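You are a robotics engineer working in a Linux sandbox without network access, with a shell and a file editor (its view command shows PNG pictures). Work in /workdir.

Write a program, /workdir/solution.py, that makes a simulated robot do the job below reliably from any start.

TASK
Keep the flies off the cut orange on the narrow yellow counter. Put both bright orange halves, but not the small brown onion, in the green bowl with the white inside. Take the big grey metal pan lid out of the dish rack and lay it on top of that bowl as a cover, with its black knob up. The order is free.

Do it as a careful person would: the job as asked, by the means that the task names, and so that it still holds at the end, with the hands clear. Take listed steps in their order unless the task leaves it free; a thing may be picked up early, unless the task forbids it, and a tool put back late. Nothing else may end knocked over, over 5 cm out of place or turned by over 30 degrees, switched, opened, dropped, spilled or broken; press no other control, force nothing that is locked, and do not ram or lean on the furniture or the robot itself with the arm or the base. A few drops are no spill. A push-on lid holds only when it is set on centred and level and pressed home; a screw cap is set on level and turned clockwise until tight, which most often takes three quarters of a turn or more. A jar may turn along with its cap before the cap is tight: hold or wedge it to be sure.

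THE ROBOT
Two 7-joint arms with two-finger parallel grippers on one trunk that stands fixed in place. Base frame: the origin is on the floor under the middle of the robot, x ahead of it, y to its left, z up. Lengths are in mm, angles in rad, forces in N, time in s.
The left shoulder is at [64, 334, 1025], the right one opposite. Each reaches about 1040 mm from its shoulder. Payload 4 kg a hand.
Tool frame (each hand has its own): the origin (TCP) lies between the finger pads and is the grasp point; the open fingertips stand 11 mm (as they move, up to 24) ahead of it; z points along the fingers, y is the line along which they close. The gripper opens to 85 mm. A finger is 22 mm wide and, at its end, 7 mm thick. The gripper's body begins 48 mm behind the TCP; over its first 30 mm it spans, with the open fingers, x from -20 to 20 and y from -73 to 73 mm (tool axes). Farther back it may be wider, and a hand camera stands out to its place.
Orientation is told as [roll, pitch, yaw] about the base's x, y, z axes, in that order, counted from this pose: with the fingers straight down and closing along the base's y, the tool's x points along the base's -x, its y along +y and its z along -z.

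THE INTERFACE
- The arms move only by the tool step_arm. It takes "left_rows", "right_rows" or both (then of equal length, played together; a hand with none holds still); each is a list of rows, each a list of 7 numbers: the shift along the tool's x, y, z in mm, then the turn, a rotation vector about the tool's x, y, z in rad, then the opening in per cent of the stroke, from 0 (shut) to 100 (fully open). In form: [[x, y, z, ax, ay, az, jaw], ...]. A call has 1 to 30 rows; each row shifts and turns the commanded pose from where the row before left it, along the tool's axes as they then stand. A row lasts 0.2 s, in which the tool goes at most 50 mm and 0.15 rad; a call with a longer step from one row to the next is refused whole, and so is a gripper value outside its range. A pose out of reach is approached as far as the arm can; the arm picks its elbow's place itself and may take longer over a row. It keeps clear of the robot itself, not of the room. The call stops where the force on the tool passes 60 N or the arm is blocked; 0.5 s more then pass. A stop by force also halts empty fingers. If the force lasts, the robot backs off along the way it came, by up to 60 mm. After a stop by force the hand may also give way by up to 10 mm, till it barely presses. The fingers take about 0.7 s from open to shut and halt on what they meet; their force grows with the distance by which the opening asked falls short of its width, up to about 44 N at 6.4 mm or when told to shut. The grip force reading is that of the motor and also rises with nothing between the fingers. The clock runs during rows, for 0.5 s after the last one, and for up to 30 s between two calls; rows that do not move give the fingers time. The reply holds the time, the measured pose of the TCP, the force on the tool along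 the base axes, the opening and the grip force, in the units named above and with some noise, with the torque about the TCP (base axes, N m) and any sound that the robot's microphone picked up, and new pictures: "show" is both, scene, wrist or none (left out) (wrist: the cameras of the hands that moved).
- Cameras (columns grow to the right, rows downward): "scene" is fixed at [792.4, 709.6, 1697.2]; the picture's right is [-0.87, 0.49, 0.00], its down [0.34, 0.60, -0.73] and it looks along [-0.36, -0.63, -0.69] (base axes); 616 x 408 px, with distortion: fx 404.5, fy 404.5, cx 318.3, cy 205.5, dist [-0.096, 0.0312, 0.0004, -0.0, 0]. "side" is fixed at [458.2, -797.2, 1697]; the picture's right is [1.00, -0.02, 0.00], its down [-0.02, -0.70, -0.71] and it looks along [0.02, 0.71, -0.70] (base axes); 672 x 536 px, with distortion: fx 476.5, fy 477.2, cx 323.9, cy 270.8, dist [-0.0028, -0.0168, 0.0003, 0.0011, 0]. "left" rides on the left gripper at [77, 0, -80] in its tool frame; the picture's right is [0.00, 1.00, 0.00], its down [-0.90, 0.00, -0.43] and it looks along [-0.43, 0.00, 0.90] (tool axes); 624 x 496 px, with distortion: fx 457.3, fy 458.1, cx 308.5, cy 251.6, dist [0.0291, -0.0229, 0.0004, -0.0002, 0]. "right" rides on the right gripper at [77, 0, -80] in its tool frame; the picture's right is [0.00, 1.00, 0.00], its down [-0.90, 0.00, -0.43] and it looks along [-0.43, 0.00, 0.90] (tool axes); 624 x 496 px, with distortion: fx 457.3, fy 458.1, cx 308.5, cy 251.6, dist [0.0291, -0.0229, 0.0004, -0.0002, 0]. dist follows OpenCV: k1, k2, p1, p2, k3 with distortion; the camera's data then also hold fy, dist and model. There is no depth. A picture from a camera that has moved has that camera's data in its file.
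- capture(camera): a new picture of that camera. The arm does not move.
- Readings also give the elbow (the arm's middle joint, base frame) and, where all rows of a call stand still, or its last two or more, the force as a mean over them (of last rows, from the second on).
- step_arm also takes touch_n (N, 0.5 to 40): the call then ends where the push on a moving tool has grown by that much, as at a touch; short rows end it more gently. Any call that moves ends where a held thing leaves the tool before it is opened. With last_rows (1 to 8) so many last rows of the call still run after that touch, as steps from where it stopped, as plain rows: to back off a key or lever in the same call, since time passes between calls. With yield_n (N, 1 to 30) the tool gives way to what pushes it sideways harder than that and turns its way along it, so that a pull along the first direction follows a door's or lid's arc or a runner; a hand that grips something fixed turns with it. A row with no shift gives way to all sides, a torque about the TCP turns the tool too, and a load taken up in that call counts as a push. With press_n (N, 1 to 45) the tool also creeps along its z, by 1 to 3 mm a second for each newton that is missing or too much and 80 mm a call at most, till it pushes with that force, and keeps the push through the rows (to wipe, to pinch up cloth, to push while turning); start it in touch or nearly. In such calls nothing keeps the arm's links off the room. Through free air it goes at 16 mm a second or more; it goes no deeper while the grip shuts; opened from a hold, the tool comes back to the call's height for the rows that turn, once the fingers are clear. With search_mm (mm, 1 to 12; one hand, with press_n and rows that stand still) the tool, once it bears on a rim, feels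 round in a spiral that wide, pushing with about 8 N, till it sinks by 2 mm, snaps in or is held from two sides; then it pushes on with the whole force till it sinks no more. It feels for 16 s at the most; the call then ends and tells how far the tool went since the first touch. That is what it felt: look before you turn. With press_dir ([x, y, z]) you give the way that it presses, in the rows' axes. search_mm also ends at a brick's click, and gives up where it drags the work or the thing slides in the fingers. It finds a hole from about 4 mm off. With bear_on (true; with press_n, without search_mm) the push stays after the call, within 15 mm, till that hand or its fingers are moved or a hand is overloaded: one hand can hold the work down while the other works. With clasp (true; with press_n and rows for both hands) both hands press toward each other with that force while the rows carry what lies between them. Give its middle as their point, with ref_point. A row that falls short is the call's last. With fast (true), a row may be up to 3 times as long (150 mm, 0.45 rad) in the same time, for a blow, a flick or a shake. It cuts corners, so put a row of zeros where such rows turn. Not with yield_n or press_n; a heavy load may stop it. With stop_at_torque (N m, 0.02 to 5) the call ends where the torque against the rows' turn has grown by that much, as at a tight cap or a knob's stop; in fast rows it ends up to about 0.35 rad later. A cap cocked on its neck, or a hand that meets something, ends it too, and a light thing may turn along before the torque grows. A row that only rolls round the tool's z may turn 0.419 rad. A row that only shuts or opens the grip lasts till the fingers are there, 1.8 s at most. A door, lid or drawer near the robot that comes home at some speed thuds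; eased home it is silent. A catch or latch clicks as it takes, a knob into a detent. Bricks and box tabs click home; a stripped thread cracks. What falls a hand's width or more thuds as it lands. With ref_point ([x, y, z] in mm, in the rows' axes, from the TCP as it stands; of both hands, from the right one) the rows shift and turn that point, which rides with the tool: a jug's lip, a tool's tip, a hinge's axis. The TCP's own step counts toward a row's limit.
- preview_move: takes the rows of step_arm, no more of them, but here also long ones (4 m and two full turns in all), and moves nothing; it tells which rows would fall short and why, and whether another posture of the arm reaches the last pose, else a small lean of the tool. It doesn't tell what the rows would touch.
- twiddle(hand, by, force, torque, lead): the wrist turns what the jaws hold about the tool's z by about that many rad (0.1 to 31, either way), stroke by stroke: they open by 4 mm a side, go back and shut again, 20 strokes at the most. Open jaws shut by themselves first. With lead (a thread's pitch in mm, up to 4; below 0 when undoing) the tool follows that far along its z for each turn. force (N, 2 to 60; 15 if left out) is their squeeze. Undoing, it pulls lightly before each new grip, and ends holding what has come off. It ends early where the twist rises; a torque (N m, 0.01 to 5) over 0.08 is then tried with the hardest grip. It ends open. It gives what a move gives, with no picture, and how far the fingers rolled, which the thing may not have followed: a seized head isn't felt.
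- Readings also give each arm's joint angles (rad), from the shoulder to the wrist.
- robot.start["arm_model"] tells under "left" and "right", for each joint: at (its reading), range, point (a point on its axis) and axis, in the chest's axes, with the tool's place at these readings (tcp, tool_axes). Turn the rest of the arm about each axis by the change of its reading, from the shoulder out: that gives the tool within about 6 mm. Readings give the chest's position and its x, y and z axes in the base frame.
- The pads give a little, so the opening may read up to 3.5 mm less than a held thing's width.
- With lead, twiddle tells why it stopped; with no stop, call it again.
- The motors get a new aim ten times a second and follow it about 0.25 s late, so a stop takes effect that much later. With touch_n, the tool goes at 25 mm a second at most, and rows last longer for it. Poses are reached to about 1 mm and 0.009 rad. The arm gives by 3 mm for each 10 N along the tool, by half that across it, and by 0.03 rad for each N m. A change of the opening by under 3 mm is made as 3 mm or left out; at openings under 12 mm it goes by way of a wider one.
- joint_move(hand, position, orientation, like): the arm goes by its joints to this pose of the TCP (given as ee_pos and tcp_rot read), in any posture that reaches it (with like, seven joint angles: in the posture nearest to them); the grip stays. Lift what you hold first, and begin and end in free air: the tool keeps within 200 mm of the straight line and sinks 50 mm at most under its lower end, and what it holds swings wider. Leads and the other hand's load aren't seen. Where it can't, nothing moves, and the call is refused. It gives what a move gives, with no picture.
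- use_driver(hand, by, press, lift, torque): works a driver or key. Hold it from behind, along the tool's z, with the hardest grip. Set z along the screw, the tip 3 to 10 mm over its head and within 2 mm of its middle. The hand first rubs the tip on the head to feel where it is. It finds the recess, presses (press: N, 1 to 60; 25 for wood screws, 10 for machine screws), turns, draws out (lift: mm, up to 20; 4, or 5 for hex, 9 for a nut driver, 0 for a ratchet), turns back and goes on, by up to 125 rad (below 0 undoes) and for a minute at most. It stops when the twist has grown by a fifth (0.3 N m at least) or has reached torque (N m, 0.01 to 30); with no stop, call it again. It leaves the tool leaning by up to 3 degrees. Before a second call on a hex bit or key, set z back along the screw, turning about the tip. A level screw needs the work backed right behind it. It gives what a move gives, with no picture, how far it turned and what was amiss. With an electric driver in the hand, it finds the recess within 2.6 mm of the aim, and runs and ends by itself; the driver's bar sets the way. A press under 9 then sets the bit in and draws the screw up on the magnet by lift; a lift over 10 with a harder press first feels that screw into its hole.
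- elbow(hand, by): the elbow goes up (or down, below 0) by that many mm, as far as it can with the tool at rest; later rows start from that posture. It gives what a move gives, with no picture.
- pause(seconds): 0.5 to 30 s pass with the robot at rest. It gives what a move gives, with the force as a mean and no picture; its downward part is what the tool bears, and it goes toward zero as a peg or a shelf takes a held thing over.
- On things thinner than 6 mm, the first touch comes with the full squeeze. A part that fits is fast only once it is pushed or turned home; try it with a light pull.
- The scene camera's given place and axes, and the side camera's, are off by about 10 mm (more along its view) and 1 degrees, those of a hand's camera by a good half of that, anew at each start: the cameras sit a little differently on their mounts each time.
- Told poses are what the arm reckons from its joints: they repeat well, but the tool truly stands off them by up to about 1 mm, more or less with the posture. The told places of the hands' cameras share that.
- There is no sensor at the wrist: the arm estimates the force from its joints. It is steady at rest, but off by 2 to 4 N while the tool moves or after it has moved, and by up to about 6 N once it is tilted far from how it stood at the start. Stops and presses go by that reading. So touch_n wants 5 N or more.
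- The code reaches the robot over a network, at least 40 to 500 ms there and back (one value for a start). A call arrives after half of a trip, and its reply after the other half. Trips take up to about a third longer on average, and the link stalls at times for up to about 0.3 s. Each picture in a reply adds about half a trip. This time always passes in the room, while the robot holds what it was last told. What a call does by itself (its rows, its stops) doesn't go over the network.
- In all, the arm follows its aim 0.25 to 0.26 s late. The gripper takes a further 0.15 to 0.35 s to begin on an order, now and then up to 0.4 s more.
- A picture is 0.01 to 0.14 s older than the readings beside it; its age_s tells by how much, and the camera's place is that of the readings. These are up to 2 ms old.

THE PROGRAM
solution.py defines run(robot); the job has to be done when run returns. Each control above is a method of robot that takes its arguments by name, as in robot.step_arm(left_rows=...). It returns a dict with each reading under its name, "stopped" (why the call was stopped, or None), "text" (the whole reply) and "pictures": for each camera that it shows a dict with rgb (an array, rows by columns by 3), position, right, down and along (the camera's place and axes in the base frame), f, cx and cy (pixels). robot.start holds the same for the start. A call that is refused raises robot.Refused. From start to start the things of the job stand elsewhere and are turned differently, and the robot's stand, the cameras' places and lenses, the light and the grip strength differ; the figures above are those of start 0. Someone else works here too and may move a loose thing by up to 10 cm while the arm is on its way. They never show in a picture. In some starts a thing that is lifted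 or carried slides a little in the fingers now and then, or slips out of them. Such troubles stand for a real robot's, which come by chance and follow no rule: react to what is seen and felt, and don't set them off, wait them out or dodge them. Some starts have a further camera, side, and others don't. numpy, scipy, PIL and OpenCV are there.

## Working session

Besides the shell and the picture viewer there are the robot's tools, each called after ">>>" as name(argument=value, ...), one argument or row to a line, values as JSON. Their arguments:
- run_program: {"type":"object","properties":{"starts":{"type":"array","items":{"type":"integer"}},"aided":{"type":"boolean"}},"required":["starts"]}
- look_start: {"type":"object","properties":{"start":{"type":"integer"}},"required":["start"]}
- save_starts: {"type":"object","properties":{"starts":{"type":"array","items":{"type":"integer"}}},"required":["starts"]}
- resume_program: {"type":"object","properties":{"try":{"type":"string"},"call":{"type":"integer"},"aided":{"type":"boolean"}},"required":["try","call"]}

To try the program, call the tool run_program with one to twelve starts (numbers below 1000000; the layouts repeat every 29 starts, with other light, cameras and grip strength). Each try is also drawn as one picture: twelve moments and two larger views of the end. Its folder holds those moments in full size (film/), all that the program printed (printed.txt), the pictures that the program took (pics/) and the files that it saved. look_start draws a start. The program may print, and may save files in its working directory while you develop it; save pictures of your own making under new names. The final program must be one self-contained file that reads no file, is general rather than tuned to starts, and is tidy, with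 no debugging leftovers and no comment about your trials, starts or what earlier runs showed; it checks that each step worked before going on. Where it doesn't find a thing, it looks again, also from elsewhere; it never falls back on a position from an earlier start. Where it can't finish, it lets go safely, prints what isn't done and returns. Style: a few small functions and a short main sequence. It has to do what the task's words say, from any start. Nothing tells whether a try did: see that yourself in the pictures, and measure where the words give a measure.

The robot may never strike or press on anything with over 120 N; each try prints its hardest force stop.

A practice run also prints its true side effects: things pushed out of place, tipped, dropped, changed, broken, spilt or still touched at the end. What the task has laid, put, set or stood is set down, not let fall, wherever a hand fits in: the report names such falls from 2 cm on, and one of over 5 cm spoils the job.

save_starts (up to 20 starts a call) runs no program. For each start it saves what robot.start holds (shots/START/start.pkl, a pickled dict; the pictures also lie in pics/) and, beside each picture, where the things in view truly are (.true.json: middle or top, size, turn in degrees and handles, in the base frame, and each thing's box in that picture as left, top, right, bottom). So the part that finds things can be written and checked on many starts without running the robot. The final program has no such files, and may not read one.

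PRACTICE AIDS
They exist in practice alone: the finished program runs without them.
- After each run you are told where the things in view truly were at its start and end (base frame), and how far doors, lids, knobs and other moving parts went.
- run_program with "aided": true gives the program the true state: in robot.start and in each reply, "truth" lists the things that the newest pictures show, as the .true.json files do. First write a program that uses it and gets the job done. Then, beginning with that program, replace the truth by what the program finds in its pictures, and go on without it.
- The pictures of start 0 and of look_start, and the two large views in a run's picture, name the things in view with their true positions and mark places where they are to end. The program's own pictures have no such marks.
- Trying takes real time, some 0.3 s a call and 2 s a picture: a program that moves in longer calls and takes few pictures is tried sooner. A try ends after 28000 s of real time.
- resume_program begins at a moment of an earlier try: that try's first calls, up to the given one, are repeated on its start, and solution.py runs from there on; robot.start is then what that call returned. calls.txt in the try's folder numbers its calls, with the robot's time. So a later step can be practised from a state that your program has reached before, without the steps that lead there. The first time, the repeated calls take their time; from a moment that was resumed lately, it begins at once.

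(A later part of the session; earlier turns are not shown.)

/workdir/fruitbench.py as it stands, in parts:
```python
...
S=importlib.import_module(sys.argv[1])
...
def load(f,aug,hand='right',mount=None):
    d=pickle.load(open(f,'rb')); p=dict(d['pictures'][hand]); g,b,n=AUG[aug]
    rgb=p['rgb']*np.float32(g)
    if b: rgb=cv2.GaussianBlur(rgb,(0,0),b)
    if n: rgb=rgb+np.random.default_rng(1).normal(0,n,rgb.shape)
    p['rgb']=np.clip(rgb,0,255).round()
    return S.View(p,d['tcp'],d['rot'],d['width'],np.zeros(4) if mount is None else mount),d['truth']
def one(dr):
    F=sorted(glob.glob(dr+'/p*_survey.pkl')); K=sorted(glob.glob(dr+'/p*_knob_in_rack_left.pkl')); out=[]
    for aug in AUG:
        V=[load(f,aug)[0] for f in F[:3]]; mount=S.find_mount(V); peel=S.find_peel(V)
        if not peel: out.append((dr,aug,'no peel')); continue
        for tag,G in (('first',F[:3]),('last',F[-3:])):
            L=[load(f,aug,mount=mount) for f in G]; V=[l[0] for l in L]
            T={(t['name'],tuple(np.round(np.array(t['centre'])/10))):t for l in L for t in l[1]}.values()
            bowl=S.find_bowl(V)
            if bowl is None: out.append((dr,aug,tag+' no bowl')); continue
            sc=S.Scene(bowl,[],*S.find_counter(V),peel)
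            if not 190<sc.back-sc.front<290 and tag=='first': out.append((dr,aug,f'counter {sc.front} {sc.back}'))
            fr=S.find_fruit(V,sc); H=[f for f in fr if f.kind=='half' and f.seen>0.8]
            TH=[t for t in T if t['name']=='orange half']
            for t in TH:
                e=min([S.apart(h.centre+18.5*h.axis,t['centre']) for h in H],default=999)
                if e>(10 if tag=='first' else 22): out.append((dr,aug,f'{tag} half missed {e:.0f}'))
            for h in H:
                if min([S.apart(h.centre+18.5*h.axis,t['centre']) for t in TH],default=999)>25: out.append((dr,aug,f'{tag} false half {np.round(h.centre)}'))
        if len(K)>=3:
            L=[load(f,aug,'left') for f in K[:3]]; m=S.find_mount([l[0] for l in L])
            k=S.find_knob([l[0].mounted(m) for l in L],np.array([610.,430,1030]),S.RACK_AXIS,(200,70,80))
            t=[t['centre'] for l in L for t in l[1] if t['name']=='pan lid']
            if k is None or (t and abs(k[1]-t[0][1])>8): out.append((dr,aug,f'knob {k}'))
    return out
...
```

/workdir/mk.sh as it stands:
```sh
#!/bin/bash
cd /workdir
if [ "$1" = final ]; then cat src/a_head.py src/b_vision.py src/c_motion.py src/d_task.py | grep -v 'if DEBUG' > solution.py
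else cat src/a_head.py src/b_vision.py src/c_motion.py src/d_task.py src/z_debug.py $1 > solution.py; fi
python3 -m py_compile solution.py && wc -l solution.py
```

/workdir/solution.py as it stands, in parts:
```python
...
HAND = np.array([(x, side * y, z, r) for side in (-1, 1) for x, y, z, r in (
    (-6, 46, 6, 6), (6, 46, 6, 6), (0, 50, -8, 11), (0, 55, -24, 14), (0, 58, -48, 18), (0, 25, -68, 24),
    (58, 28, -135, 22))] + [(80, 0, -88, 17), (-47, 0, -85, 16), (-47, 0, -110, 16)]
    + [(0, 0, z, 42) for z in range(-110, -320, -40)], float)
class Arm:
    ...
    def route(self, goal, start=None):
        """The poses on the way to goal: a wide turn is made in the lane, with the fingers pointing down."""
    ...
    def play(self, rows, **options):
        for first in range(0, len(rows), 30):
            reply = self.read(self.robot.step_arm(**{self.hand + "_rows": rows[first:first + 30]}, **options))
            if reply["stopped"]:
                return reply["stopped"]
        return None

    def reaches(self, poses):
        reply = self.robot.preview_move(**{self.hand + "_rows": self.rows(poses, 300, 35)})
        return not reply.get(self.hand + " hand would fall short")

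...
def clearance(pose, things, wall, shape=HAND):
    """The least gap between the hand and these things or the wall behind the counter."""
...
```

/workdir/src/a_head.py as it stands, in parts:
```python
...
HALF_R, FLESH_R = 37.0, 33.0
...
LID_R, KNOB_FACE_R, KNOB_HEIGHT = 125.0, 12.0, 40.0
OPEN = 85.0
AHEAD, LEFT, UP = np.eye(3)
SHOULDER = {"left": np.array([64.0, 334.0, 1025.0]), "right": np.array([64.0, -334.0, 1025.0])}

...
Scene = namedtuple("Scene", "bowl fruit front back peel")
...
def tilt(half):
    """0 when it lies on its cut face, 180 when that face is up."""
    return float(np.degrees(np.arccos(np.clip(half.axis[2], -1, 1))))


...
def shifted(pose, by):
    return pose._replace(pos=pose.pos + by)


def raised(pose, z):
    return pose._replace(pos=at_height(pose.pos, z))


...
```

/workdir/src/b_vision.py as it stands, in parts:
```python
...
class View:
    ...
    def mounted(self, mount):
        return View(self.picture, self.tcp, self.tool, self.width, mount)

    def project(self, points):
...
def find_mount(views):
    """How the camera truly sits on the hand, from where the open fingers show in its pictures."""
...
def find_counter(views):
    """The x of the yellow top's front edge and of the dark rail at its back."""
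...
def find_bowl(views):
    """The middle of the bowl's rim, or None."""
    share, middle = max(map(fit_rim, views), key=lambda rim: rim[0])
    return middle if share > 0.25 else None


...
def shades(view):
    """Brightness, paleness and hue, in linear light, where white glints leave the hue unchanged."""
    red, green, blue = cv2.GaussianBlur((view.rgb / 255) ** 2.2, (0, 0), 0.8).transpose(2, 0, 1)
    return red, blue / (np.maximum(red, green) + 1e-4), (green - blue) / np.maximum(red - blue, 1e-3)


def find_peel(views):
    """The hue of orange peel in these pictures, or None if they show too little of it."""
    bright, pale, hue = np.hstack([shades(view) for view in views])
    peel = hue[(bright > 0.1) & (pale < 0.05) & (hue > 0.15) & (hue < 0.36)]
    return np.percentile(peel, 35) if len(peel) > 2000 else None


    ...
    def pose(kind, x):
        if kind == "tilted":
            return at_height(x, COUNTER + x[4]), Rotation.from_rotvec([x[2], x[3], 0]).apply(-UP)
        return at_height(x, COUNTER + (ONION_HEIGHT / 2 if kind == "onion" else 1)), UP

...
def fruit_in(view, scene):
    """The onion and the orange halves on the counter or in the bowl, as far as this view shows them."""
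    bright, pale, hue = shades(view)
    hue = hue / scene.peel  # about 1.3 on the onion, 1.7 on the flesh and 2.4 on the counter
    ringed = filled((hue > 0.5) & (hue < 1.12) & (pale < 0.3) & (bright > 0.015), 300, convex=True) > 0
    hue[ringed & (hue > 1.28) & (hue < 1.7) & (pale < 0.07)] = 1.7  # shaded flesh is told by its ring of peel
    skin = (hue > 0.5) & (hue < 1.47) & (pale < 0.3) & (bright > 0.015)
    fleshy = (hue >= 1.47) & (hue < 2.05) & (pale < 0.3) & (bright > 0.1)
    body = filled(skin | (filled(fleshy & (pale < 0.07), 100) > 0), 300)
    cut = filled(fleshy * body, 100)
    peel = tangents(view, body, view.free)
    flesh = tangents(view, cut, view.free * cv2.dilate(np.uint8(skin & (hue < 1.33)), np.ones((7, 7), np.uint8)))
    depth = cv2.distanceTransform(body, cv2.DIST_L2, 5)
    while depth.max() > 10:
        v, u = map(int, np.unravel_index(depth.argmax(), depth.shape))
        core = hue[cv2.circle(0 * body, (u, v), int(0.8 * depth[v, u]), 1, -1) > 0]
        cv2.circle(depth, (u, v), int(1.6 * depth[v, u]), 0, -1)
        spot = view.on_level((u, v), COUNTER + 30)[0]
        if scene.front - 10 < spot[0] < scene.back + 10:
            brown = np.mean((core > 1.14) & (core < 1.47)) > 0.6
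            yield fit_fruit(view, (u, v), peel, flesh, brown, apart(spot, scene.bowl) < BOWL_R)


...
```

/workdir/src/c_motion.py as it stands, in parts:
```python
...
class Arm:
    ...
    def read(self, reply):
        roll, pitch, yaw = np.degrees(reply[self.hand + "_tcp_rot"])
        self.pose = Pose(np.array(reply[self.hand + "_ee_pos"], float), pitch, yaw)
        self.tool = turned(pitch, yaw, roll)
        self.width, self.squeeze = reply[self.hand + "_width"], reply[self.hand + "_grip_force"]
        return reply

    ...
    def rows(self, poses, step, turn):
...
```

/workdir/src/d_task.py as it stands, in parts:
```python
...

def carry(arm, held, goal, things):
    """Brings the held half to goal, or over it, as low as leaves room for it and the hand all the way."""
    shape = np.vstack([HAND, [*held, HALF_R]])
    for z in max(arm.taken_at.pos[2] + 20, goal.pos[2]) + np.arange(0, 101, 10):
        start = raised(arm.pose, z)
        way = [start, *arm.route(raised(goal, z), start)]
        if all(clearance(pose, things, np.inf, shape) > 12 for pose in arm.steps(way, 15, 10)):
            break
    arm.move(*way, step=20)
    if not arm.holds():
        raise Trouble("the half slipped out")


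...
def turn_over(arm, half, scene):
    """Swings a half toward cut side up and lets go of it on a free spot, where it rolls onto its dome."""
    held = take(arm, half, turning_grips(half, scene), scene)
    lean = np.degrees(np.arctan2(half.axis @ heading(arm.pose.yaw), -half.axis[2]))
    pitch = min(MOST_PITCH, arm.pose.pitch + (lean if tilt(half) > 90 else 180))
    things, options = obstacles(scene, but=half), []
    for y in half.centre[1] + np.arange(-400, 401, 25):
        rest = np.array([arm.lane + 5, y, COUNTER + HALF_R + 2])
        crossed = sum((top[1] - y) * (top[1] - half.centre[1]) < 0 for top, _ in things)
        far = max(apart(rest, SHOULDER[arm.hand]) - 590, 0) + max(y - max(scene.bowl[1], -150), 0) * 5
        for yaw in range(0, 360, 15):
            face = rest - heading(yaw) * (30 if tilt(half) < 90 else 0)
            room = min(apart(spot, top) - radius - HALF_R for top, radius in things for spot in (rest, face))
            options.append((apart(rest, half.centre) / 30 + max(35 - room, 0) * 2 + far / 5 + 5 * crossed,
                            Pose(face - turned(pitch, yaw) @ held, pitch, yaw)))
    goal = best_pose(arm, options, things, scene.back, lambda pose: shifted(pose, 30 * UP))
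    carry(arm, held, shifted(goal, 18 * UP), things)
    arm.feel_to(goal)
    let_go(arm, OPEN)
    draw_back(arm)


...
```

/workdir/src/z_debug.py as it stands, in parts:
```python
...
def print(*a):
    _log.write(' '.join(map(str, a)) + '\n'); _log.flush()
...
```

>>> run_program(
  starts=[58029,58059,58089,58120,58150,58181,58212,58243,58273,58303,58336,58369],
)

```text
start 58029: the program ran to its end; ended at 371 s after 209 calls; force stops 0; side effects: none; picture: runs/032_start58029/film.png
truly, at the start (base frame, mm): orange half middle [600.0, -339.0, 914.0], turned -68.0 degrees; enamel bowl middle [564.0, -142.0, 925.0], turned 179.0 degrees; orange half middle [580.0, -461.0, 914.0], turned -119.0 degrees; pan lid middle [605.0, 365.0, 1030.0], turned 180.0 degrees; salad bowl middle [705.0, 145.0, 1002.0], turned 0.0 degrees; dish soap bottle middle [735.0, -12.0, 1026.0], turned 0.0 degrees; mixing bowl middle [705.0, 145.0, 962.0], turned 0.0 degrees; onion middle [563.0, -571.0, 921.0], turned 0.0 degrees
truly, at the end (base frame, mm): orange half middle [583.0, -169.0, 923.0], turned -169.0 degrees; enamel bowl middle [564.0, -142.0, 925.0], turned 179.0 degrees; orange half middle [544.0, -117.0, 935.0], turned 152.0 degrees; pan lid middle [563.0, -144.0, 978.0], turned 162.0 degrees; left hutch door middle [726.0, -403.0, 1199.0], slid to 0.0 (shut 0.0, open 500.0); onion middle [563.0, -571.0, 921.0], turned 0.0 degrees; salad bowl middle [705.0, 145.0, 1002.0], turned 0.0 degrees; mixing bowl middle [705.0, 145.0, 962.0], turned 0.0 degrees
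truly, parts that move: left hutch door slides from 0 (shut) to 500 (open) mm: 0 at the start, 0 to 0 on the way, 0 at the end; counter drawer slides from 0 (shut) to 312 (open) mm: 45 at the start, 45 to 45 on the way, 45 at the end; right hutch door slides from 0 (shut) to 500 (open) mm: 0 at the start, 0 to 0 on the way, 0 at the end
Trying again: the half is no longer where it was seen
Trying again: stopped in row 5 (right hand): the held thing left the tool; the commanded pose is now the measured one
Done: both halves are in the bowl, under the lid.

start 58059: the program ran to its end; ended at 266 s after 151 calls; force stops 0; side effects: none; picture: runs/032_start58059/film.png
truly, at the start (base frame, mm): orange half middle [513.0, -618.0, 914.0], turned -5.0 degrees; enamel bowl middle [569.0, -256.0, 925.0], turned -154.0 degrees; orange half middle [629.0, -582.0, 914.0], turned 54.0 degrees; pan lid middle [605.0, 365.0, 1030.0], turned 180.0 degrees; dish soap bottle middle [735.0, -12.0, 1026.0], turned 0.0 degrees; salad bowl middle [705.0, 145.0, 1002.0], turned 0.0 degrees; left hutch door middle [726.0, -403.0, 1199.0], slid to 0.0 (shut 0.0, open 500.0); mixing bowl middle [705.0, 145.0, 962.0], turned 0.0 degrees
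truly, at the end (base frame, mm): orange half middle [549.0, -231.0, 934.0], turned -7.0 degrees; enamel bowl middle [569.0, -256.0, 925.0], turned -153.0 degrees; orange half middle [591.0, -282.0, 923.0], turned -98.0 degrees; pan lid middle [567.0, -256.0, 978.0], turned 156.0 degrees; left hutch door middle [726.0, -403.0, 1199.0], slid to 0.0 (shut 0.0, open 500.0); salad bowl middle [705.0, 145.0, 1002.0], turned 0.0 degrees; mixing bowl middle [705.0, 145.0, 962.0], turned 0.0 degrees
truly, parts that move: left hutch door slides from 0 (shut) to 500 (open) mm: 0 at the start, 0 to 0 on the way, 0 at the end; counter drawer slides from 0 (shut) to 312 (open) mm: 45 at the start, 45 to 45 on the way, 45 at the end; right hutch door slides from 0 (shut) to 500 (open) mm: 0 at the start, 0 to 0 on the way, 0 at the end
Done: both halves are in the bowl, under the lid.

start 58089: the program ran to its end; ended at 273 s after 149 calls; force stops 0; side effects: none; picture: runs/032_start58089/film.png
truly, at the start (base frame, mm): orange half middle [617.0, -333.0, 914.0], turned 151.0 degrees; enamel bowl middle [587.0, -74.0, 925.0], turned 131.0 degrees; orange half middle [628.0, -521.0, 914.0], turned -42.0 degrees; pan lid middle [605.0, 465.0, 1030.0], turned 180.0 degrees; onion middle [563.0, -636.0, 921.0], turned 0.0 degrees; dish soap bottle middle [735.0, 88.0, 1026.0], turned 0.0 degrees; salad bowl middle [705.0, 245.0, 1002.0], turned 0.0 degrees
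truly, at the end (base frame, mm): orange half middle [591.0, -105.0, 923.0], turned -115.0 degrees; enamel bowl middle [587.0, -73.0, 925.0], turned 132.0 degrees; orange half middle [584.0, -41.0, 935.0], turned 48.0 degrees; pan lid middle [588.0, -73.0, 979.0], turned 169.0 degrees; left hutch door middle [726.0, -303.0, 1199.0], slid to 0.0 (shut 0.0, open 500.0); salad bowl middle [705.0, 245.0, 1002.0], turned 0.0 degrees; mixing bowl middle [705.0, 245.0, 962.0], turned 0.0 degrees; onion middle [563.0, -636.0, 921.0], turned 0.0 degrees
truly, parts that move: left hutch door slides from 0 (shut) to 500 (open) mm: 0 at the start, 0 to 0 on the way, 0 at the end; right hutch door slides from 0 (shut) to 500 (open) mm: 0 at the start, 0 to 0 on the way, 0 at the end; counter drawer slides from 0 (shut) to 312 (open) mm: 45 at the start, 45 to 45 on the way, 45 at the end
Done: both halves are in the bowl, under the lid.

start 58120: the program ran to its end; ended at 351 s after 168 calls; force stops 0; side effects: none; picture: runs/032_start58120/film.png
truly, at the start (base frame, mm): orange half middle [513.0, -237.0, 914.0], turned -87.0 degrees; enamel bowl middle [570.0, -93.0, 925.0], turned 177.0 degrees; orange half middle [517.0, -384.0, 914.0], turned -27.0 degrees; pan lid middle [605.0, 415.0, 1030.0], turned 180.0 degrees; left hutch door middle [726.0, -353.0, 1199.0], slid to 0.0 (shut 0.0, open 500.0); onion middle [563.0, -511.0, 921.0], turned 0.0 degrees; salad bowl middle [705.0, 195.0, 1002.0], turned 0.0 degrees; dish soap bottle middle [735.0, 38.0, 1026.0], turned 0.0 degrees; mixing bowl middle [705.0, 195.0, 962.0], turned 0.0 degrees
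truly, at the end (base frame, mm): orange half middle [589.0, -121.0, 923.0], turned 133.0 degrees; enamel bowl middle [570.0, -93.0, 925.0], turned 177.0 degrees; orange half middle [551.0, -67.0, 935.0], turned -87.0 degrees; pan lid middle [571.0, -91.0, 978.0], turned 166.0 degrees; left hutch door middle [726.0, -353.0, 1199.0], slid to 0.0 (shut 0.0, open 500.0); onion middle [563.0, -511.0, 921.0], turned 0.0 degrees; salad bowl middle [705.0, 195.0, 1002.0], turned 0.0 degrees; mixing bowl middle [705.0, 195.0, 962.0], turned 0.0 degrees
truly, parts that move: left hutch door slides from 0 (shut) to 500 (open) mm: 0 at the start, 0 to 0 on the way, 0 at the end; counter drawer slides from 0 (shut) to 312 (open) mm: 45 at the start, 45 to 45 on the way, 45 at the end; right hutch door slides from 0 (shut) to 500 (open) mm: 0 at the start, 0 to 0 on the way, 0 at the end
Trying again: the half is no longer where it was seen
Done: both halves are in the bowl, under the lid.

start 58150: the program ran to its end; ended at 269 s after 149 calls; force stops 0; side effects: none; picture: runs/032_start58150/film.png
truly, at the start (base frame, mm): orange half middle [513.0, -463.0, 914.0], turned 66.0 degrees; enamel bowl middle [593.0, -257.0, 925.0], turned -143.0 degrees; orange half middle [494.0, -595.0, 915.0], turned -82.0 degrees; pan lid middle [605.0, 415.0, 1030.0], turned 180.0 degrees; dish soap bottle middle [735.0, 38.0, 1026.0], turned 0.0 degrees; salad bowl middle [705.0, 195.0, 1002.0], turned 0.0 degrees; mixing bowl middle [705.0, 195.0, 962.0], turned 0.0 degrees; left hutch door middle [726.0, -353.0, 1199.0], slid to 0.0 (shut 0.0, open 500.0)
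truly, at the end (base frame, mm): orange half middle [618.0, -278.0, 923.0], turned -104.0 degrees; enamel bowl middle [592.0, -256.0, 925.0], turned -143.0 degrees; orange half middle [568.0, -236.0, 935.0], turned 79.0 degrees; pan lid middle [586.0, -255.0, 978.0], turned 156.0 degrees; left hutch door middle [726.0, -353.0, 1199.0], slid to 0.0 (shut 0.0, open 500.0); salad bowl middle [704.0, 195.0, 1002.0], turned 0.0 degrees; mixing bowl middle [704.0, 195.0, 962.0], turned 0.0 degrees
truly, parts that move: left hutch door slides from 0 (shut) to 500 (open) mm: 0 at the start, 0 to 0 on the way, 0 at the end; counter drawer slides from 0 (shut) to 312 (open) mm: 45 at the start, 45 to 45 on the way, 45 at the end; right hutch door slides from 0 (shut) to 500 (open) mm: 0 at the start, 0 to 0 on the way, 0 at the end
Done: both halves are in the bowl, under the lid.

start 58181: the program ran to its end; ended at 348 s after 182 calls; force stops 0; side effects: none; picture: runs/032_start58181/film.png
truly, at the start (base frame, mm): orange half middle [668.0, -460.0, 914.0], turned 136.0 degrees; enamel bowl middle [579.0, -173.0, 925.0], turned 2.0 degrees; orange half middle [589.0, -806.0, 914.0], turned 73.0 degrees; pan lid middle [655.0, 415.0, 1030.0], turned 180.0 degrees; dish soap bottle middle [785.0, 38.0, 1026.0], turned 0.0 degrees; salad bowl middle [755.0, 195.0, 1002.0], turned 0.0 degrees; mixing bowl middle [755.0, 195.0, 962.0], turned 0.0 degrees; left hutch door middle [776.0, -353.0, 1199.0], slid to 0.0 (shut 0.0, open 500.0)
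truly, at the end (base frame, mm): orange half middle [568.0, -203.0, 924.0], turned -120.0 degrees; enamel bowl middle [579.0, -173.0, 925.0], turned 1.0 degrees; orange half middle [587.0, -142.0, 935.0], turned -141.0 degrees; pan lid middle [577.0, -173.0, 979.0], turned 161.0 degrees; left hutch door middle [776.0, -353.0, 1199.0], slid to 0.0 (shut 0.0, open 500.0); salad bowl middle [755.0, 195.0, 1002.0], turned 0.0 degrees
truly, parts that move: left hutch door slides from 0 (shut) to 500 (open) mm: 0 at the start, 0 to 0 on the way, 0 at the end; right hutch door slides from 0 (shut) to 500 (open) mm: 0 at the start, 0 to 0 on the way, 0 at the end; counter drawer slides from 0 (shut) to 312 (open) mm: 45 at the start, 45 to 45 on the way, 45 at the end
Trying again: the half is no longer where it was seen
Done: both halves are in the bowl, under the lid.

start 58212: the program ran to its end; ended at 342 s after 173 calls; force stops 0; side effects: onion was pushed out of place; picture: runs/032_start58212/film.png
truly, at the start (base frame, mm): orange half middle [650.0, -290.0, 914.0], turned -11.0 degrees; enamel bowl middle [607.0, -86.0, 925.0], turned 141.0 degrees; orange half middle [589.0, -689.0, 914.0], turned -167.0 degrees; pan lid middle [655.0, 465.0, 1030.0], turned 180.0 degrees; left hutch door middle [776.0, -303.0, 1199.0], slid to 0.0 (shut 0.0, open 500.0)
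truly, at the end (base frame, mm): orange half middle [617.0, -117.0, 923.0], turned 81.0 degrees; enamel bowl middle [607.0, -86.0, 925.0], turned 141.0 degrees; orange half middle [593.0, -57.0, 935.0], turned 66.0 degrees; pan lid middle [608.0, -85.0, 979.0], turned 172.0 degrees; left hutch door middle [776.0, -303.0, 1199.0], slid to 0.0 (shut 0.0, open 500.0); salad bowl middle [755.0, 245.0, 1002.0], turned 0.0 degrees; onion middle [597.0, -606.0, 922.0], turned 66.0 degrees; mixing bowl middle [755.0, 245.0, 962.0], turned 0.0 degrees
truly, parts that move: left hutch door slides from 0 (shut) to 500 (open) mm: 0 at the start, 0 to 0 on the way, 0 at the end; right hutch door slides from 0 (shut) to 500 (open) mm: 0 at the start, 0 to 0 on the way, 0 at the end; counter drawer slides from 0 (shut) to 312 (open) mm: 45 at the start, 45 to 45 on the way, 45 at the end
Trying again: stopped in row 5 (right hand): the held thing left the tool; the commanded pose is now the measured one
Trying again: stopped in row 18 (right hand): the held thing left the tool; the commanded pose is now the measured one
Done: both halves are in the bowl, under the lid.

start 58243: the program ran to its end; ended at 291 s after 151 calls; force stops 0; side effects: none; picture: runs/032_start58243/film.png
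truly, at the start (base frame, mm): orange half middle [613.0, -278.0, 914.0], turned 114.0 degrees; enamel bowl middle [561.0, -105.0, 925.0], turned 171.0 degrees; orange half middle [583.0, -461.0, 914.0], turned -60.0 degrees; pan lid middle [605.0, 365.0, 1030.0], turned 180.0 degrees; salad bowl middle [705.0, 145.0, 1002.0], turned 0.0 degrees; onion middle [563.0, -588.0, 921.0], turned 0.0 degrees; dish soap bottle middle [735.0, -12.0, 1026.0], turned 0.0 degrees; mixing bowl middle [705.0, 145.0, 962.0], turned 0.0 degrees
truly, at the end (base frame, mm): orange half middle [578.0, -134.0, 923.0], turned -107.0 degrees; enamel bowl middle [561.0, -105.0, 925.0], turned 171.0 degrees; orange half middle [545.0, -77.0, 935.0], turned 96.0 degrees; pan lid middle [560.0, -106.0, 978.0], turned 164.0 degrees; left hutch door middle [726.0, -403.0, 1199.0], slid to 0.0 (shut 0.0, open 500.0); onion middle [563.0, -588.0, 921.0], turned 0.0 degrees; salad bowl middle [705.0, 145.0, 1002.0], turned 0.0 degrees; mixing bowl middle [705.0, 145.0, 962.0], turned 0.0 degrees
truly, parts that move: left hutch door slides from 0 (shut) to 500 (open) mm: 0 at the start, 0 to 0 on the way, 0 at the end; counter drawer slides from 0 (shut) to 312 (open) mm: 45 at the start, 45 to 45 on the way, 45 at the end; right hutch door slides from 0 (shut) to 500 (open) mm: 0 at the start, 0 to 0 on the way, 0 at the end
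Done: both halves are in the bowl, under the lid.

start 58273: the program ran to its end; ended at 328 s after 166 calls; force stops 0; side effects: none; picture: runs/032_start58273/film.png
truly, at the start (base frame, mm): orange half middle [525.0, -426.0, 914.0], turned 50.0 degrees; enamel bowl middle [542.0, -129.0, 925.0], turned -97.0 degrees; orange half middle [584.0, -579.0, 914.0], turned 151.0 degrees; pan lid middle [605.0, 365.0, 1030.0], turned 180.0 degrees; dish soap bottle middle [735.0, -12.0, 1026.0], turned 0.0 degrees; salad bowl middle [705.0, 145.0, 1002.0], turned 0.0 degrees; mixing bowl middle [705.0, 145.0, 962.0], turned 0.0 degrees; left hutch door middle [726.0, -403.0, 1199.0], slid to 0.0 (shut 0.0, open 500.0)
truly, at the end (base frame, mm): orange half middle [568.0, -148.0, 923.0], turned -25.0 degrees; enamel bowl middle [541.0, -129.0, 925.0], turned -97.0 degrees; orange half middle [516.0, -110.0, 935.0], turned 102.0 degrees; pan lid middle [537.0, -127.0, 979.0], turned 164.0 degrees; left hutch door middle [726.0, -403.0, 1199.0], slid to 0.0 (shut 0.0, open 500.0); salad bowl middle [705.0, 145.0, 1002.0], turned 0.0 degrees; mixing bowl middle [705.0, 145.0, 962.0], turned 0.0 degrees
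truly, parts that move: left hutch door slides from 0 (shut) to 500 (open) mm: 0 at the start, 0 to 0 on the way, 0 at the end; counter drawer slides from 0 (shut) to 312 (open) mm: 45 at the start, 45 to 45 on the way, 45 at the end; right hutch door slides from 0 (shut) to 500 (open) mm: 0 at the start, 0 to 0 on the way, 0 at the end
Trying again: the half is no longer where it was seen
Done: both halves are in the bowl, under the lid.

start 58303: the program ran to its end; ended at 298 s after 151 calls; force stops 0; side effects: none; picture: runs/032_start58303/film.png
truly, at the start (base frame, mm): orange half middle [598.0, -375.0, 914.0], turned 112.0 degrees; enamel bowl middle [593.0, -183.0, 925.0], turned -85.0 degrees; orange half middle [644.0, -516.0, 914.0], turned 86.0 degrees; pan lid middle [655.0, 365.0, 1030.0], turned 180.0 degrees; salad bowl middle [755.0, 145.0, 1002.0], turned 0.0 degrees
truly, at the end (base frame, mm): orange half middle [621.0, -201.0, 923.0], turned -110.0 degrees; enamel bowl middle [593.0, -183.0, 925.0], turned -85.0 degrees; orange half middle [566.0, -166.0, 935.0], turned -176.0 degrees; pan lid middle [595.0, -184.0, 978.0], turned 160.0 degrees; left hutch door middle [776.0, -403.0, 1199.0], slid to 0.0 (shut 0.0, open 500.0)
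truly, parts that move: left hutch door slides from 0 (shut) to 500 (open) mm: 0 at the start, 0 to 0 on the way, 0 at the end; counter drawer slides from 0 (shut) to 312 (open) mm: 45 at the start, 45 to 45 on the way, 45 at the end
Done: both halves are in the bowl, under the lid.

start 58336: the program ran to its end; ended at 342 s after 169 calls; force stops 0; side effects: none; picture: runs/032_start58336/film.png
truly, at the start (base frame, mm): orange half middle [680.0, -494.0, 914.0], turned 107.0 degrees; enamel bowl middle [601.0, -240.0, 925.0], turned 73.0 degrees; orange half middle [548.0, -587.0, 915.0], turned -91.0 degrees; pan lid middle [655.0, 415.0, 1030.0], turned 180.0 degrees; dish soap bottle middle [785.0, 38.0, 1026.0], turned 0.0 degrees; salad bowl middle [755.0, 195.0, 1002.0], turned 0.0 degrees; mixing bowl middle [755.0, 195.0, 962.0], turned 0.0 degrees
truly, at the end (base frame, mm): orange half middle [609.0, -271.0, 923.0], turned -158.0 degrees; enamel bowl middle [601.0, -239.0, 925.0], turned 73.0 degrees; orange half middle [595.0, -208.0, 935.0], turned 84.0 degrees; pan lid middle [597.0, -241.0, 978.0], turned 153.0 degrees; left hutch door middle [776.0, -353.0, 1199.0], slid to 0.0 (shut 0.0, open 500.0); salad bowl middle [755.0, 195.0, 1002.0], turned 0.0 degrees
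truly, parts that move: left hutch door slides from 0 (shut) to 500 (open) mm: 0 at the start, 0 to 0 on the way, 0 at the end; right hutch door slides from 0 (shut) to 500 (open) mm: 0 at the start, 0 to 0 on the way, 0 at the end; counter drawer slides from 0 (shut) to 312 (open) mm: 45 at the start, 45 to 45 on the way, 45 at the end
Trying again: stopped in row 30 (right hand): the held thing left the tool; the commanded pose is now the measured one
Trying again: stopped in row 5 (right hand): the held thing left the tool; the commanded pose is now the measured one
Done: both halves are in the bowl, under the lid.

start 58369: the program ran to its end; ended at 357 s after 224 calls; force stops 0; side effects: none; picture: runs/032_start58369/film.png
truly, at the start (base frame, mm): orange half middle [526.0, -392.0, 914.0], turned 126.0 degrees; enamel bowl middle [563.0, -45.0, 925.0], turned -156.0 degrees; orange half middle [510.0, -551.0, 914.0], turned -70.0 degrees; pan lid middle [605.0, 465.0, 1030.0], turned 180.0 degrees; dish soap bottle middle [735.0, 88.0, 1026.0], turned 0.0 degrees; salad bowl middle [705.0, 245.0, 1002.0], turned 0.0 degrees; mixing bowl middle [705.0, 245.0, 962.0], turned 0.0 degrees; left hutch door middle [726.0, -303.0, 1199.0], slid to 0.0 (shut 0.0, open 500.0)
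truly, at the end (base frame, mm): orange half middle [583.0, -72.0, 923.0], turned -102.0 degrees; enamel bowl middle [563.0, -45.0, 925.0], turned -156.0 degrees; orange half middle [544.0, -19.0, 935.0], turned 102.0 degrees; pan lid middle [568.0, -46.0, 979.0], turned 169.0 degrees; left hutch door middle [726.0, -303.0, 1199.0], slid to 0.0 (shut 0.0, open 500.0); salad bowl middle [705.0, 245.0, 1002.0], turned 0.0 degrees; mixing bowl middle [705.0, 245.0, 962.0], turned 0.0 degrees
truly, parts that move: left hutch door slides from 0 (shut) to 500 (open) mm: 0 at the start, 0 to 0 on the way, 0 at the end; right hutch door slides from 0 (shut) to 500 (open) mm: 0 at the start, 0 to 0 on the way, 0 at the end; counter drawer slides from 0 (shut) to 312 (open) mm: 45 at the start, 45 to 45 on the way, 45 at the end
Trying again: the half is no longer where it was seen
Trying again: stopped in row 13 (right hand): the held thing left the tool; the commanded pose is now the measured one
Trying again: stopped in row 11 (right hand): the held thing left the tool; the commanded pose is now the measured one
Trying again: stopped in row 7 (right hand): the held thing left the tool; the commanded pose is now the measured one
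Trying again: the half slipped out
Done: both halves are in the bowl, under the lid.
```

```bash
cd /workdir && cp solution.py final_v3.py && cut -d' ' -f1,2,4 runs/032_start58212/calls.txt | sed -n 60,125p | sed 's/preview_move/pv/;s/step_arm/st/' | tr '\n' ';'; python3 - <<'E'
from PIL import Image,ImageDraw
import glob
Q=sorted(glob.glob('/workdir/runs/032_start58212/pics/*_right.png'))[1:]
Q=[q for q in Q if int(q.split('/')[-1][:3])<160]
print(len(Q))
Q=Q[-20:]
o=Image.new('RGB',(250*5,199*4))
for i,p in enumerate(Q):
    m=Image.open(p).convert('RGB').resize((250,199)); ImageDraw.Draw(m).text((4,4),p.split('/')[-1][:3],fill=(255,0,0)); o.paste(m,(250*(i%5),199*(i//5)))
o.save('/workdir/peek2.png')
E
```

```text
60 116.4 st;61 118.2 st;62 119.8 st;63 120.2 pv;64 121.9 st;65 123.7 st;66 125.9 st;67 128.4 st;68 140.8 joint_move;69 141.1 pv;70 143.9 st;71 144.2 capture;72 144.6 pv;73 147.3 st;74 147.6 capture;75 148.0 pv;76 150.2 st;77 150.5 capture;78 151.8 pv;79 158.6 st;80 162.6 st;81 162.9 capture;82 166.7 st;83 168.5 st;84 170.1 st;85 170.5 pv;86 174.9 st;87 176.7 st;88 178.9 st;89 181.1 st;90 192.9 joint_move;91 193.2 pv;92 196.0 st;93 196.3 capture;94 196.7 pv;95 199.5 st;96 199.8 capture;97 200.2 pv;98 202.2 st;99 202.5 capture;100 204.1 pv;101 204.4 pv;102 207.1 st;103 207.4 capture;104 211.6 st;105 213.6 st;106 213.9 pv;107 219.7 st;108 220.0 capture;109 221.6 st;110 223.6 st;111 225.4 st;112 227.6 st;113 229.2 st;114 229.5 pv;115 231.9 st;116 232.1 capture;117 232.6 pv;118 234.8 st;119 235.1 capture;120 235.5 pv;121 238.3 st;122 238.6 capture;123 240.0 pv;124 246.8 st;125 252.4 st;25
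```

View /workdir/peek2.png

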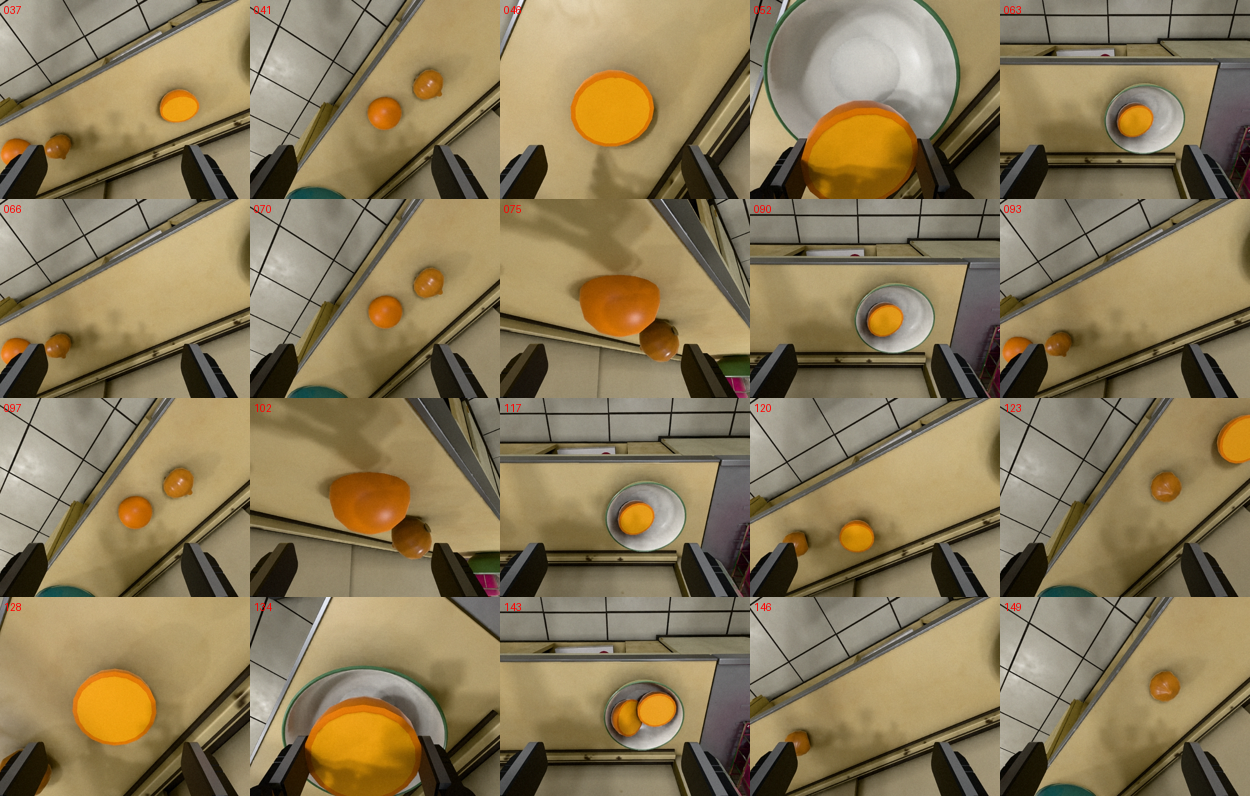

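```bash
cd /workdir && python3 - <<'E'
import glob,pickle,re,numpy as np
seen={}
for d in sum([sorted(glob.glob(f'runs/{a}_*')) for a in ('020','023','025')],[]):
    s=int(d.split('start')[1]); T={}
    for f in sorted(glob.glob(d+'/p*_survey.pkl'))[:3]:
        for t in pickle.load(open(f,'rb'))['truth']:
            if t['name'] in('onion','orange half','enamel bowl'): T[(t['name'],round(t['centre'][1]/20))]=np.round(t['centre'][:2]).astype(int).tolist()
    c=re.search(r'find_counter \[(.*?)\]',open(d+'/log.txt').read())[1]
    on=[v for k,v in T.items() if k[0]=='onion']; H=[v for k,v in T.items() if k[0]=='orange half']
    if not on: print(s%29,'no onion seen',H,c); continue
    if any(h[1]<on[0][1]+40 for h in H): print(s%29,'onion',on[0],'halves',H,'counter',c)
    seen[s%29]=on[0][0]-float(c.split()[0])
print({k:int(v) for k,v in seen.items()})
E
python3 - <<'E'
import sys; sys.argv=['x','cand_v3']
import glob,numpy as np,cv2
from PIL import Image
from fruitbench import *
F=sorted(glob.glob('runs/020_start6/p*_survey.pkl'))[:3]; rows=[]
for aug in ('plain','bright'):
    V=[load(f,aug)[0] for f in F]; m=S.find_mount(V); peel=S.find_peel(V); V=[v.mounted(m) for v in V]
    sc=S.Scene(S.find_bowl(V),[],*S.find_counter(V),peel); print(aug,'peel %.3f'%peel,[round(float(np.mean(v.rgb[...,0]>=254)),3) for v in V])
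    ims=[]
    for v in V:
        for f in S.fruit_in(v,sc):
            if f and f.centre[1]<-480:
                c=v.project(np.array([563,-530,921.])).astype(int); b,p,h=S.shades(v); core=(h/peel)[c[1]-15:c[1]+15,c[0]-15:c[0]+15]
                print('  ',f.kind,np.round(f.centre),'tilt %.0f seen %.2f'%(S.tilt(f),f.seen),'hue',np.round(np.percentile(core,[10,50,90]),2))
        ims.append(cv2.resize(v.rgb.astype(np.uint8),(312,248)))
    rows.append(np.hstack(ims))
Image.fromarray(np.vstack(rows)).save('peek3.png')
E
```

```text
7 onion [613, -711] halves [[668, -460], [589, -806]] counter 513. 732.
9 onion [613, -583] halves [[650, -290], [589, -689]] counter 516. 736.
{1: 103, 13: 99, 2: 97, 22: 98, 26: 102, 3: 101, 4: 98, 5: 97, 6: 96, 7: 100, 10: 167, 11: 99, 12: 99, 14: 101, 16: 98, 17: 97, 18: 99, 19: 99, 8: 101, 9: 97, 20: 98, 21: 100, 23: 161, 24: 99, 25: 100, 27: 99, 0: 100, 15: 97, 28: 100}
plain peel 0.250 [0.011, 0.019, 0.0]
   onion [ 566. -527.  921.] tilt 0 seen 1.08 hue [1.22 1.26 1.3 ]
   onion [ 565. -529.  921.] tilt 0 seen 1.19 hue [1.24 1.28 1.32]
bright peel 0.286 [0.143, 0.146, 0.001]
   half [ 573. -522.  933.] tilt 109 seen 1.05 hue [1.07 1.1  1.14]
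   half [ 571. -530.  933.] tilt 92 seen 1.19 hue [1.09 1.12 1.15]
```

View /workdir/peek3.png

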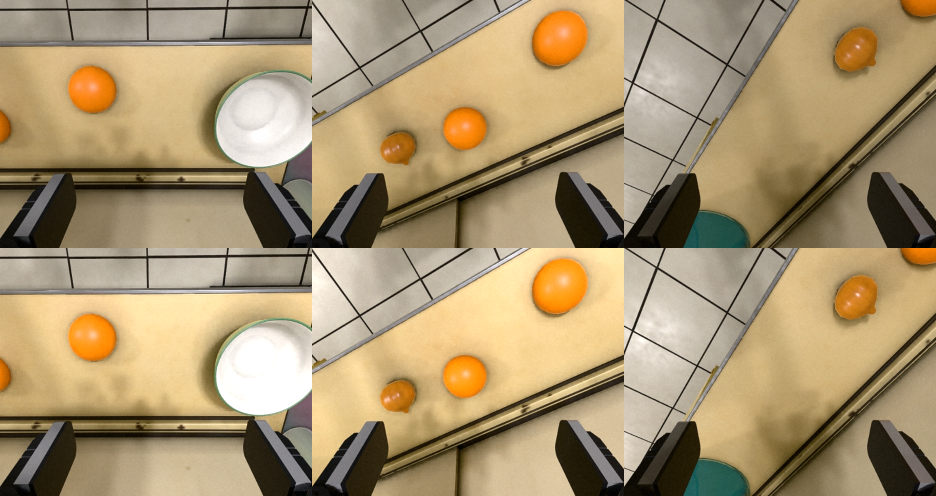

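```bash
cd /workdir && python3 - <<'E'
def sub(p,old,new):
    s=open(p).read(); assert s.count(old)==1,(old,s.count(old)); open(p,'w').write(s.replace(old,new))
v='src/b_vision.py'; t='src/d_task.py'
sub(v,'''    peel = hue[(bright > 0.1) & (pale < 0.05) & (hue > 0.15) & (hue < 0.36)]''',
      '''    peel = hue[(bright > 0.1) & (bright < CLIPPED) & (pale < 0.05) & (hue > 0.15) & (hue < 0.36)]''')
sub(v,'''        core = hue[cv2.circle(0 * body, (u, v), int(0.8 * depth[v, u]), 1, -1) > 0]
''','''        core = cv2.circle(0 * body, (u, v), int(0.8 * depth[v, u]), 1, -1) > 0
''')
sub(v,'''            brown = np.mean((core > 1.14) & (core < 1.47)) > 0.6
''','''            brown = ((hue > 1.14) & (hue < 1.47) & (bright < CLIPPED))[core].mean() > 0.6
''')
sub('src/a_head.py','OPEN = 85.0\n','OPEN = 85.0\nCLIPPED = 0.96  # a brighter pixel may be overexposed, which falsifies its hue\n')
sub(t,'''def carry(arm, held, goal, things):
    """Brings the held half to goal, or over it, as low as leaves room for it and the hand all the way."""
    shape = np.vstack([HAND, [*held, HALF_R]])
    for z in max(arm.taken_at.pos[2] + 20, goal.pos[2]) + np.arange(0, 101, 10):
        start = raised(arm.pose, z)
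        way = [start, *arm.route(raised(goal, z), start)]
''','''def past_onion(arm, held, goal, scene):
    """Poses that lead the held half behind the onion, not over it, if it is in the way and the hand has room there."""
    for onion in (fruit.centre for fruit in scene.fruit if fruit.kind == "onion"):
        before, after = arm.pose.pos[1] - onion[1], goal.pos[1] - onion[1]
        poses = [arm.pose._replace(pos=onion + [75, y, 40] - arm.tool @ held) for y in np.clip([before, after], -55, 55)]
        if before * after < 0 and clearance(poses[0], [], scene.back) > 8 and arm.reaches(poses):
            return poses
    return []


def carry(arm, held, goal, things, detour=()):
    """Brings the held half to goal, or over it, as low as leaves room for it and the hand all the way."""
    shape = np.vstack([HAND, [*held, HALF_R]])
    for z in max(arm.taken_at.pos[2] + 20, goal.pos[2]) + np.arange(0, 101, 10):
        way = [raised(pose, z) for pose in (arm.pose, *detour)]
        way += arm.route(raised(goal, z), way[-1])
''')
sub(t,'''    carry(arm, held, shifted(goal, 18 * UP), things)
''','''    carry(arm, held, shifted(goal, 18 * UP), things, past_onion(arm, held, goal, scene))
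''')
E
./mk.sh final; cp solution.py cand_v4.py; awk 'length>125' solution.py
sed -e "s/^AUG=.*/AUG={'plain':((1,1,1),0,0),'warm':((1.04,0.99,0.94),0.6,0),'bright':((1.15,1.15,1.15),0,0),'glare':((1.25,1.25,1.25),0,0)}/" -e 's/if len(K)>=3:/if 0:/' fruitbench.py > fruitbench2.py
time timeout 570 python3 fruitbench2.py cand_v4 020 023 025 028 030
```

```text
943 solution.py
runs/020_start4 glare first false half [ 569. -512.  933.]
runs/020_start4 glare last false half [ 570. -512.  933.]
runs/020_start6 glare first false half [ 571. -530.  933.]
runs/020_start6 glare last false half [ 571. -529.  933.]
runs/023_start11 glare last half missed 66
runs/023_start12 glare last half missed 70
runs/023_start9 glare last half missed 73
runs/025_start20 bright last half missed 67
runs/025_start20 glare last half missed 67
runs/025_start27 glare last half missed 67
runs/028_start1200 glare last half missed 67
runs/028_start1503 bright last half missed 67
runs/028_start1503 glare last half missed 62
done 41
real	3m8.735s
user	5m59.647s
sys	0m7.923s
```

```bash
cd /workdir && python3 - <<'E'
import glob,numpy as np
from PIL import Image
import cand_v3 as A, cand_v4 as B
from types import SimpleNamespace as N
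res={}
for d in sum([sorted(glob.glob(f'runs/{a}_*')) for a in ('020','023','025','026','028','029','031','032')],[]):
    P=sorted(glob.glob(d+'/pics/*_right.png'))[1:4]
    if len(P)<3: continue
    V=[N(rgb=np.array(Image.open(p).convert('RGB')).astype(np.float32)) for p in P]
    b,p,h=np.hstack([A.shades(v) for v in V]); m=(b>0.1)&(p<0.05)&(h>0.15)&(h<0.36)
    res[d[5:]]=((b[m]>0.96).mean(),np.percentile(b[m],75)**(1/2.2)*255,A.find_peel(V),B.find_peel(V))
print(len(res))
for k,v in sorted(res.items(),key=lambda kv:-kv[1][0])[:10]: print(k,np.round(v,3))
print(np.percentile([v[1] for v in res.values()],[0,5,25,50,75,95,100]).round())
E
```

```text
83
020_start6 [2.91000e-01 2.52534e+02 2.50000e-01 2.47000e-01]
023_start9 [1.67000e-01 2.24604e+02 2.46000e-01 2.44000e-01]
029_start2964 [1.34000e-01 2.38465e+02 2.28000e-01 2.27000e-01]
023_start12 [1.21000e-01 2.38005e+02 2.57000e-01 2.56000e-01]
029_start3122 [7.70000e-02 2.23453e+02 2.64000e-01 2.64000e-01]
020_start4 [7.30000e-02 2.40924e+02 2.76000e-01 2.75000e-01]
029_start3092 [6.60000e-02 2.34374e+02 2.66000e-01 2.65000e-01]
026_start205 [3.90000e-02 2.28451e+02 2.74000e-01 2.74000e-01]
025_start27 [3.30000e-02 2.26815e+02 2.86000e-01 2.85000e-01]
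029_start3182 [3.00000e-02 2.27022e+02 2.48000e-01 2.48000e-01]
[151. 183. 198. 210. 219. 234. 253.]
```

```bash
cd /workdir && python3 - <<'E'
def sub(p,old,new):
    s=open(p).read(); assert s.count(old)==1,(old,s.count(old)); open(p,'w').write(s.replace(old,new))
sub('src/b_vision.py','''  # shaded flesh is told by its ring of peel
''','''  # shaded flesh is told by its ring of peel
    hue[(bright > CLIPPED) & (hue > 1.7) & (pale < 0.07)] = 1.7  # and overexposed flesh by its deep colour
''')
E
./mk.sh final; cp solution.py cand_v5.py; time timeout 570 python3 fruitbench2.py cand_v5 020 023 025 028 030
```

```text
944 solution.py
runs/020_start4 glare first false half [ 569. -512.  933.]
runs/020_start4 glare last false half [ 570. -512.  933.]
runs/020_start6 glare first false half [ 571. -530.  933.]
runs/020_start6 glare last false half [ 571. -529.  933.]
done 41
real	2m52.078s
user	5m27.442s
sys	0m8.704s
```

```bash
cd /workdir && ./mk.sh
```

```text
1014 solution.py
```

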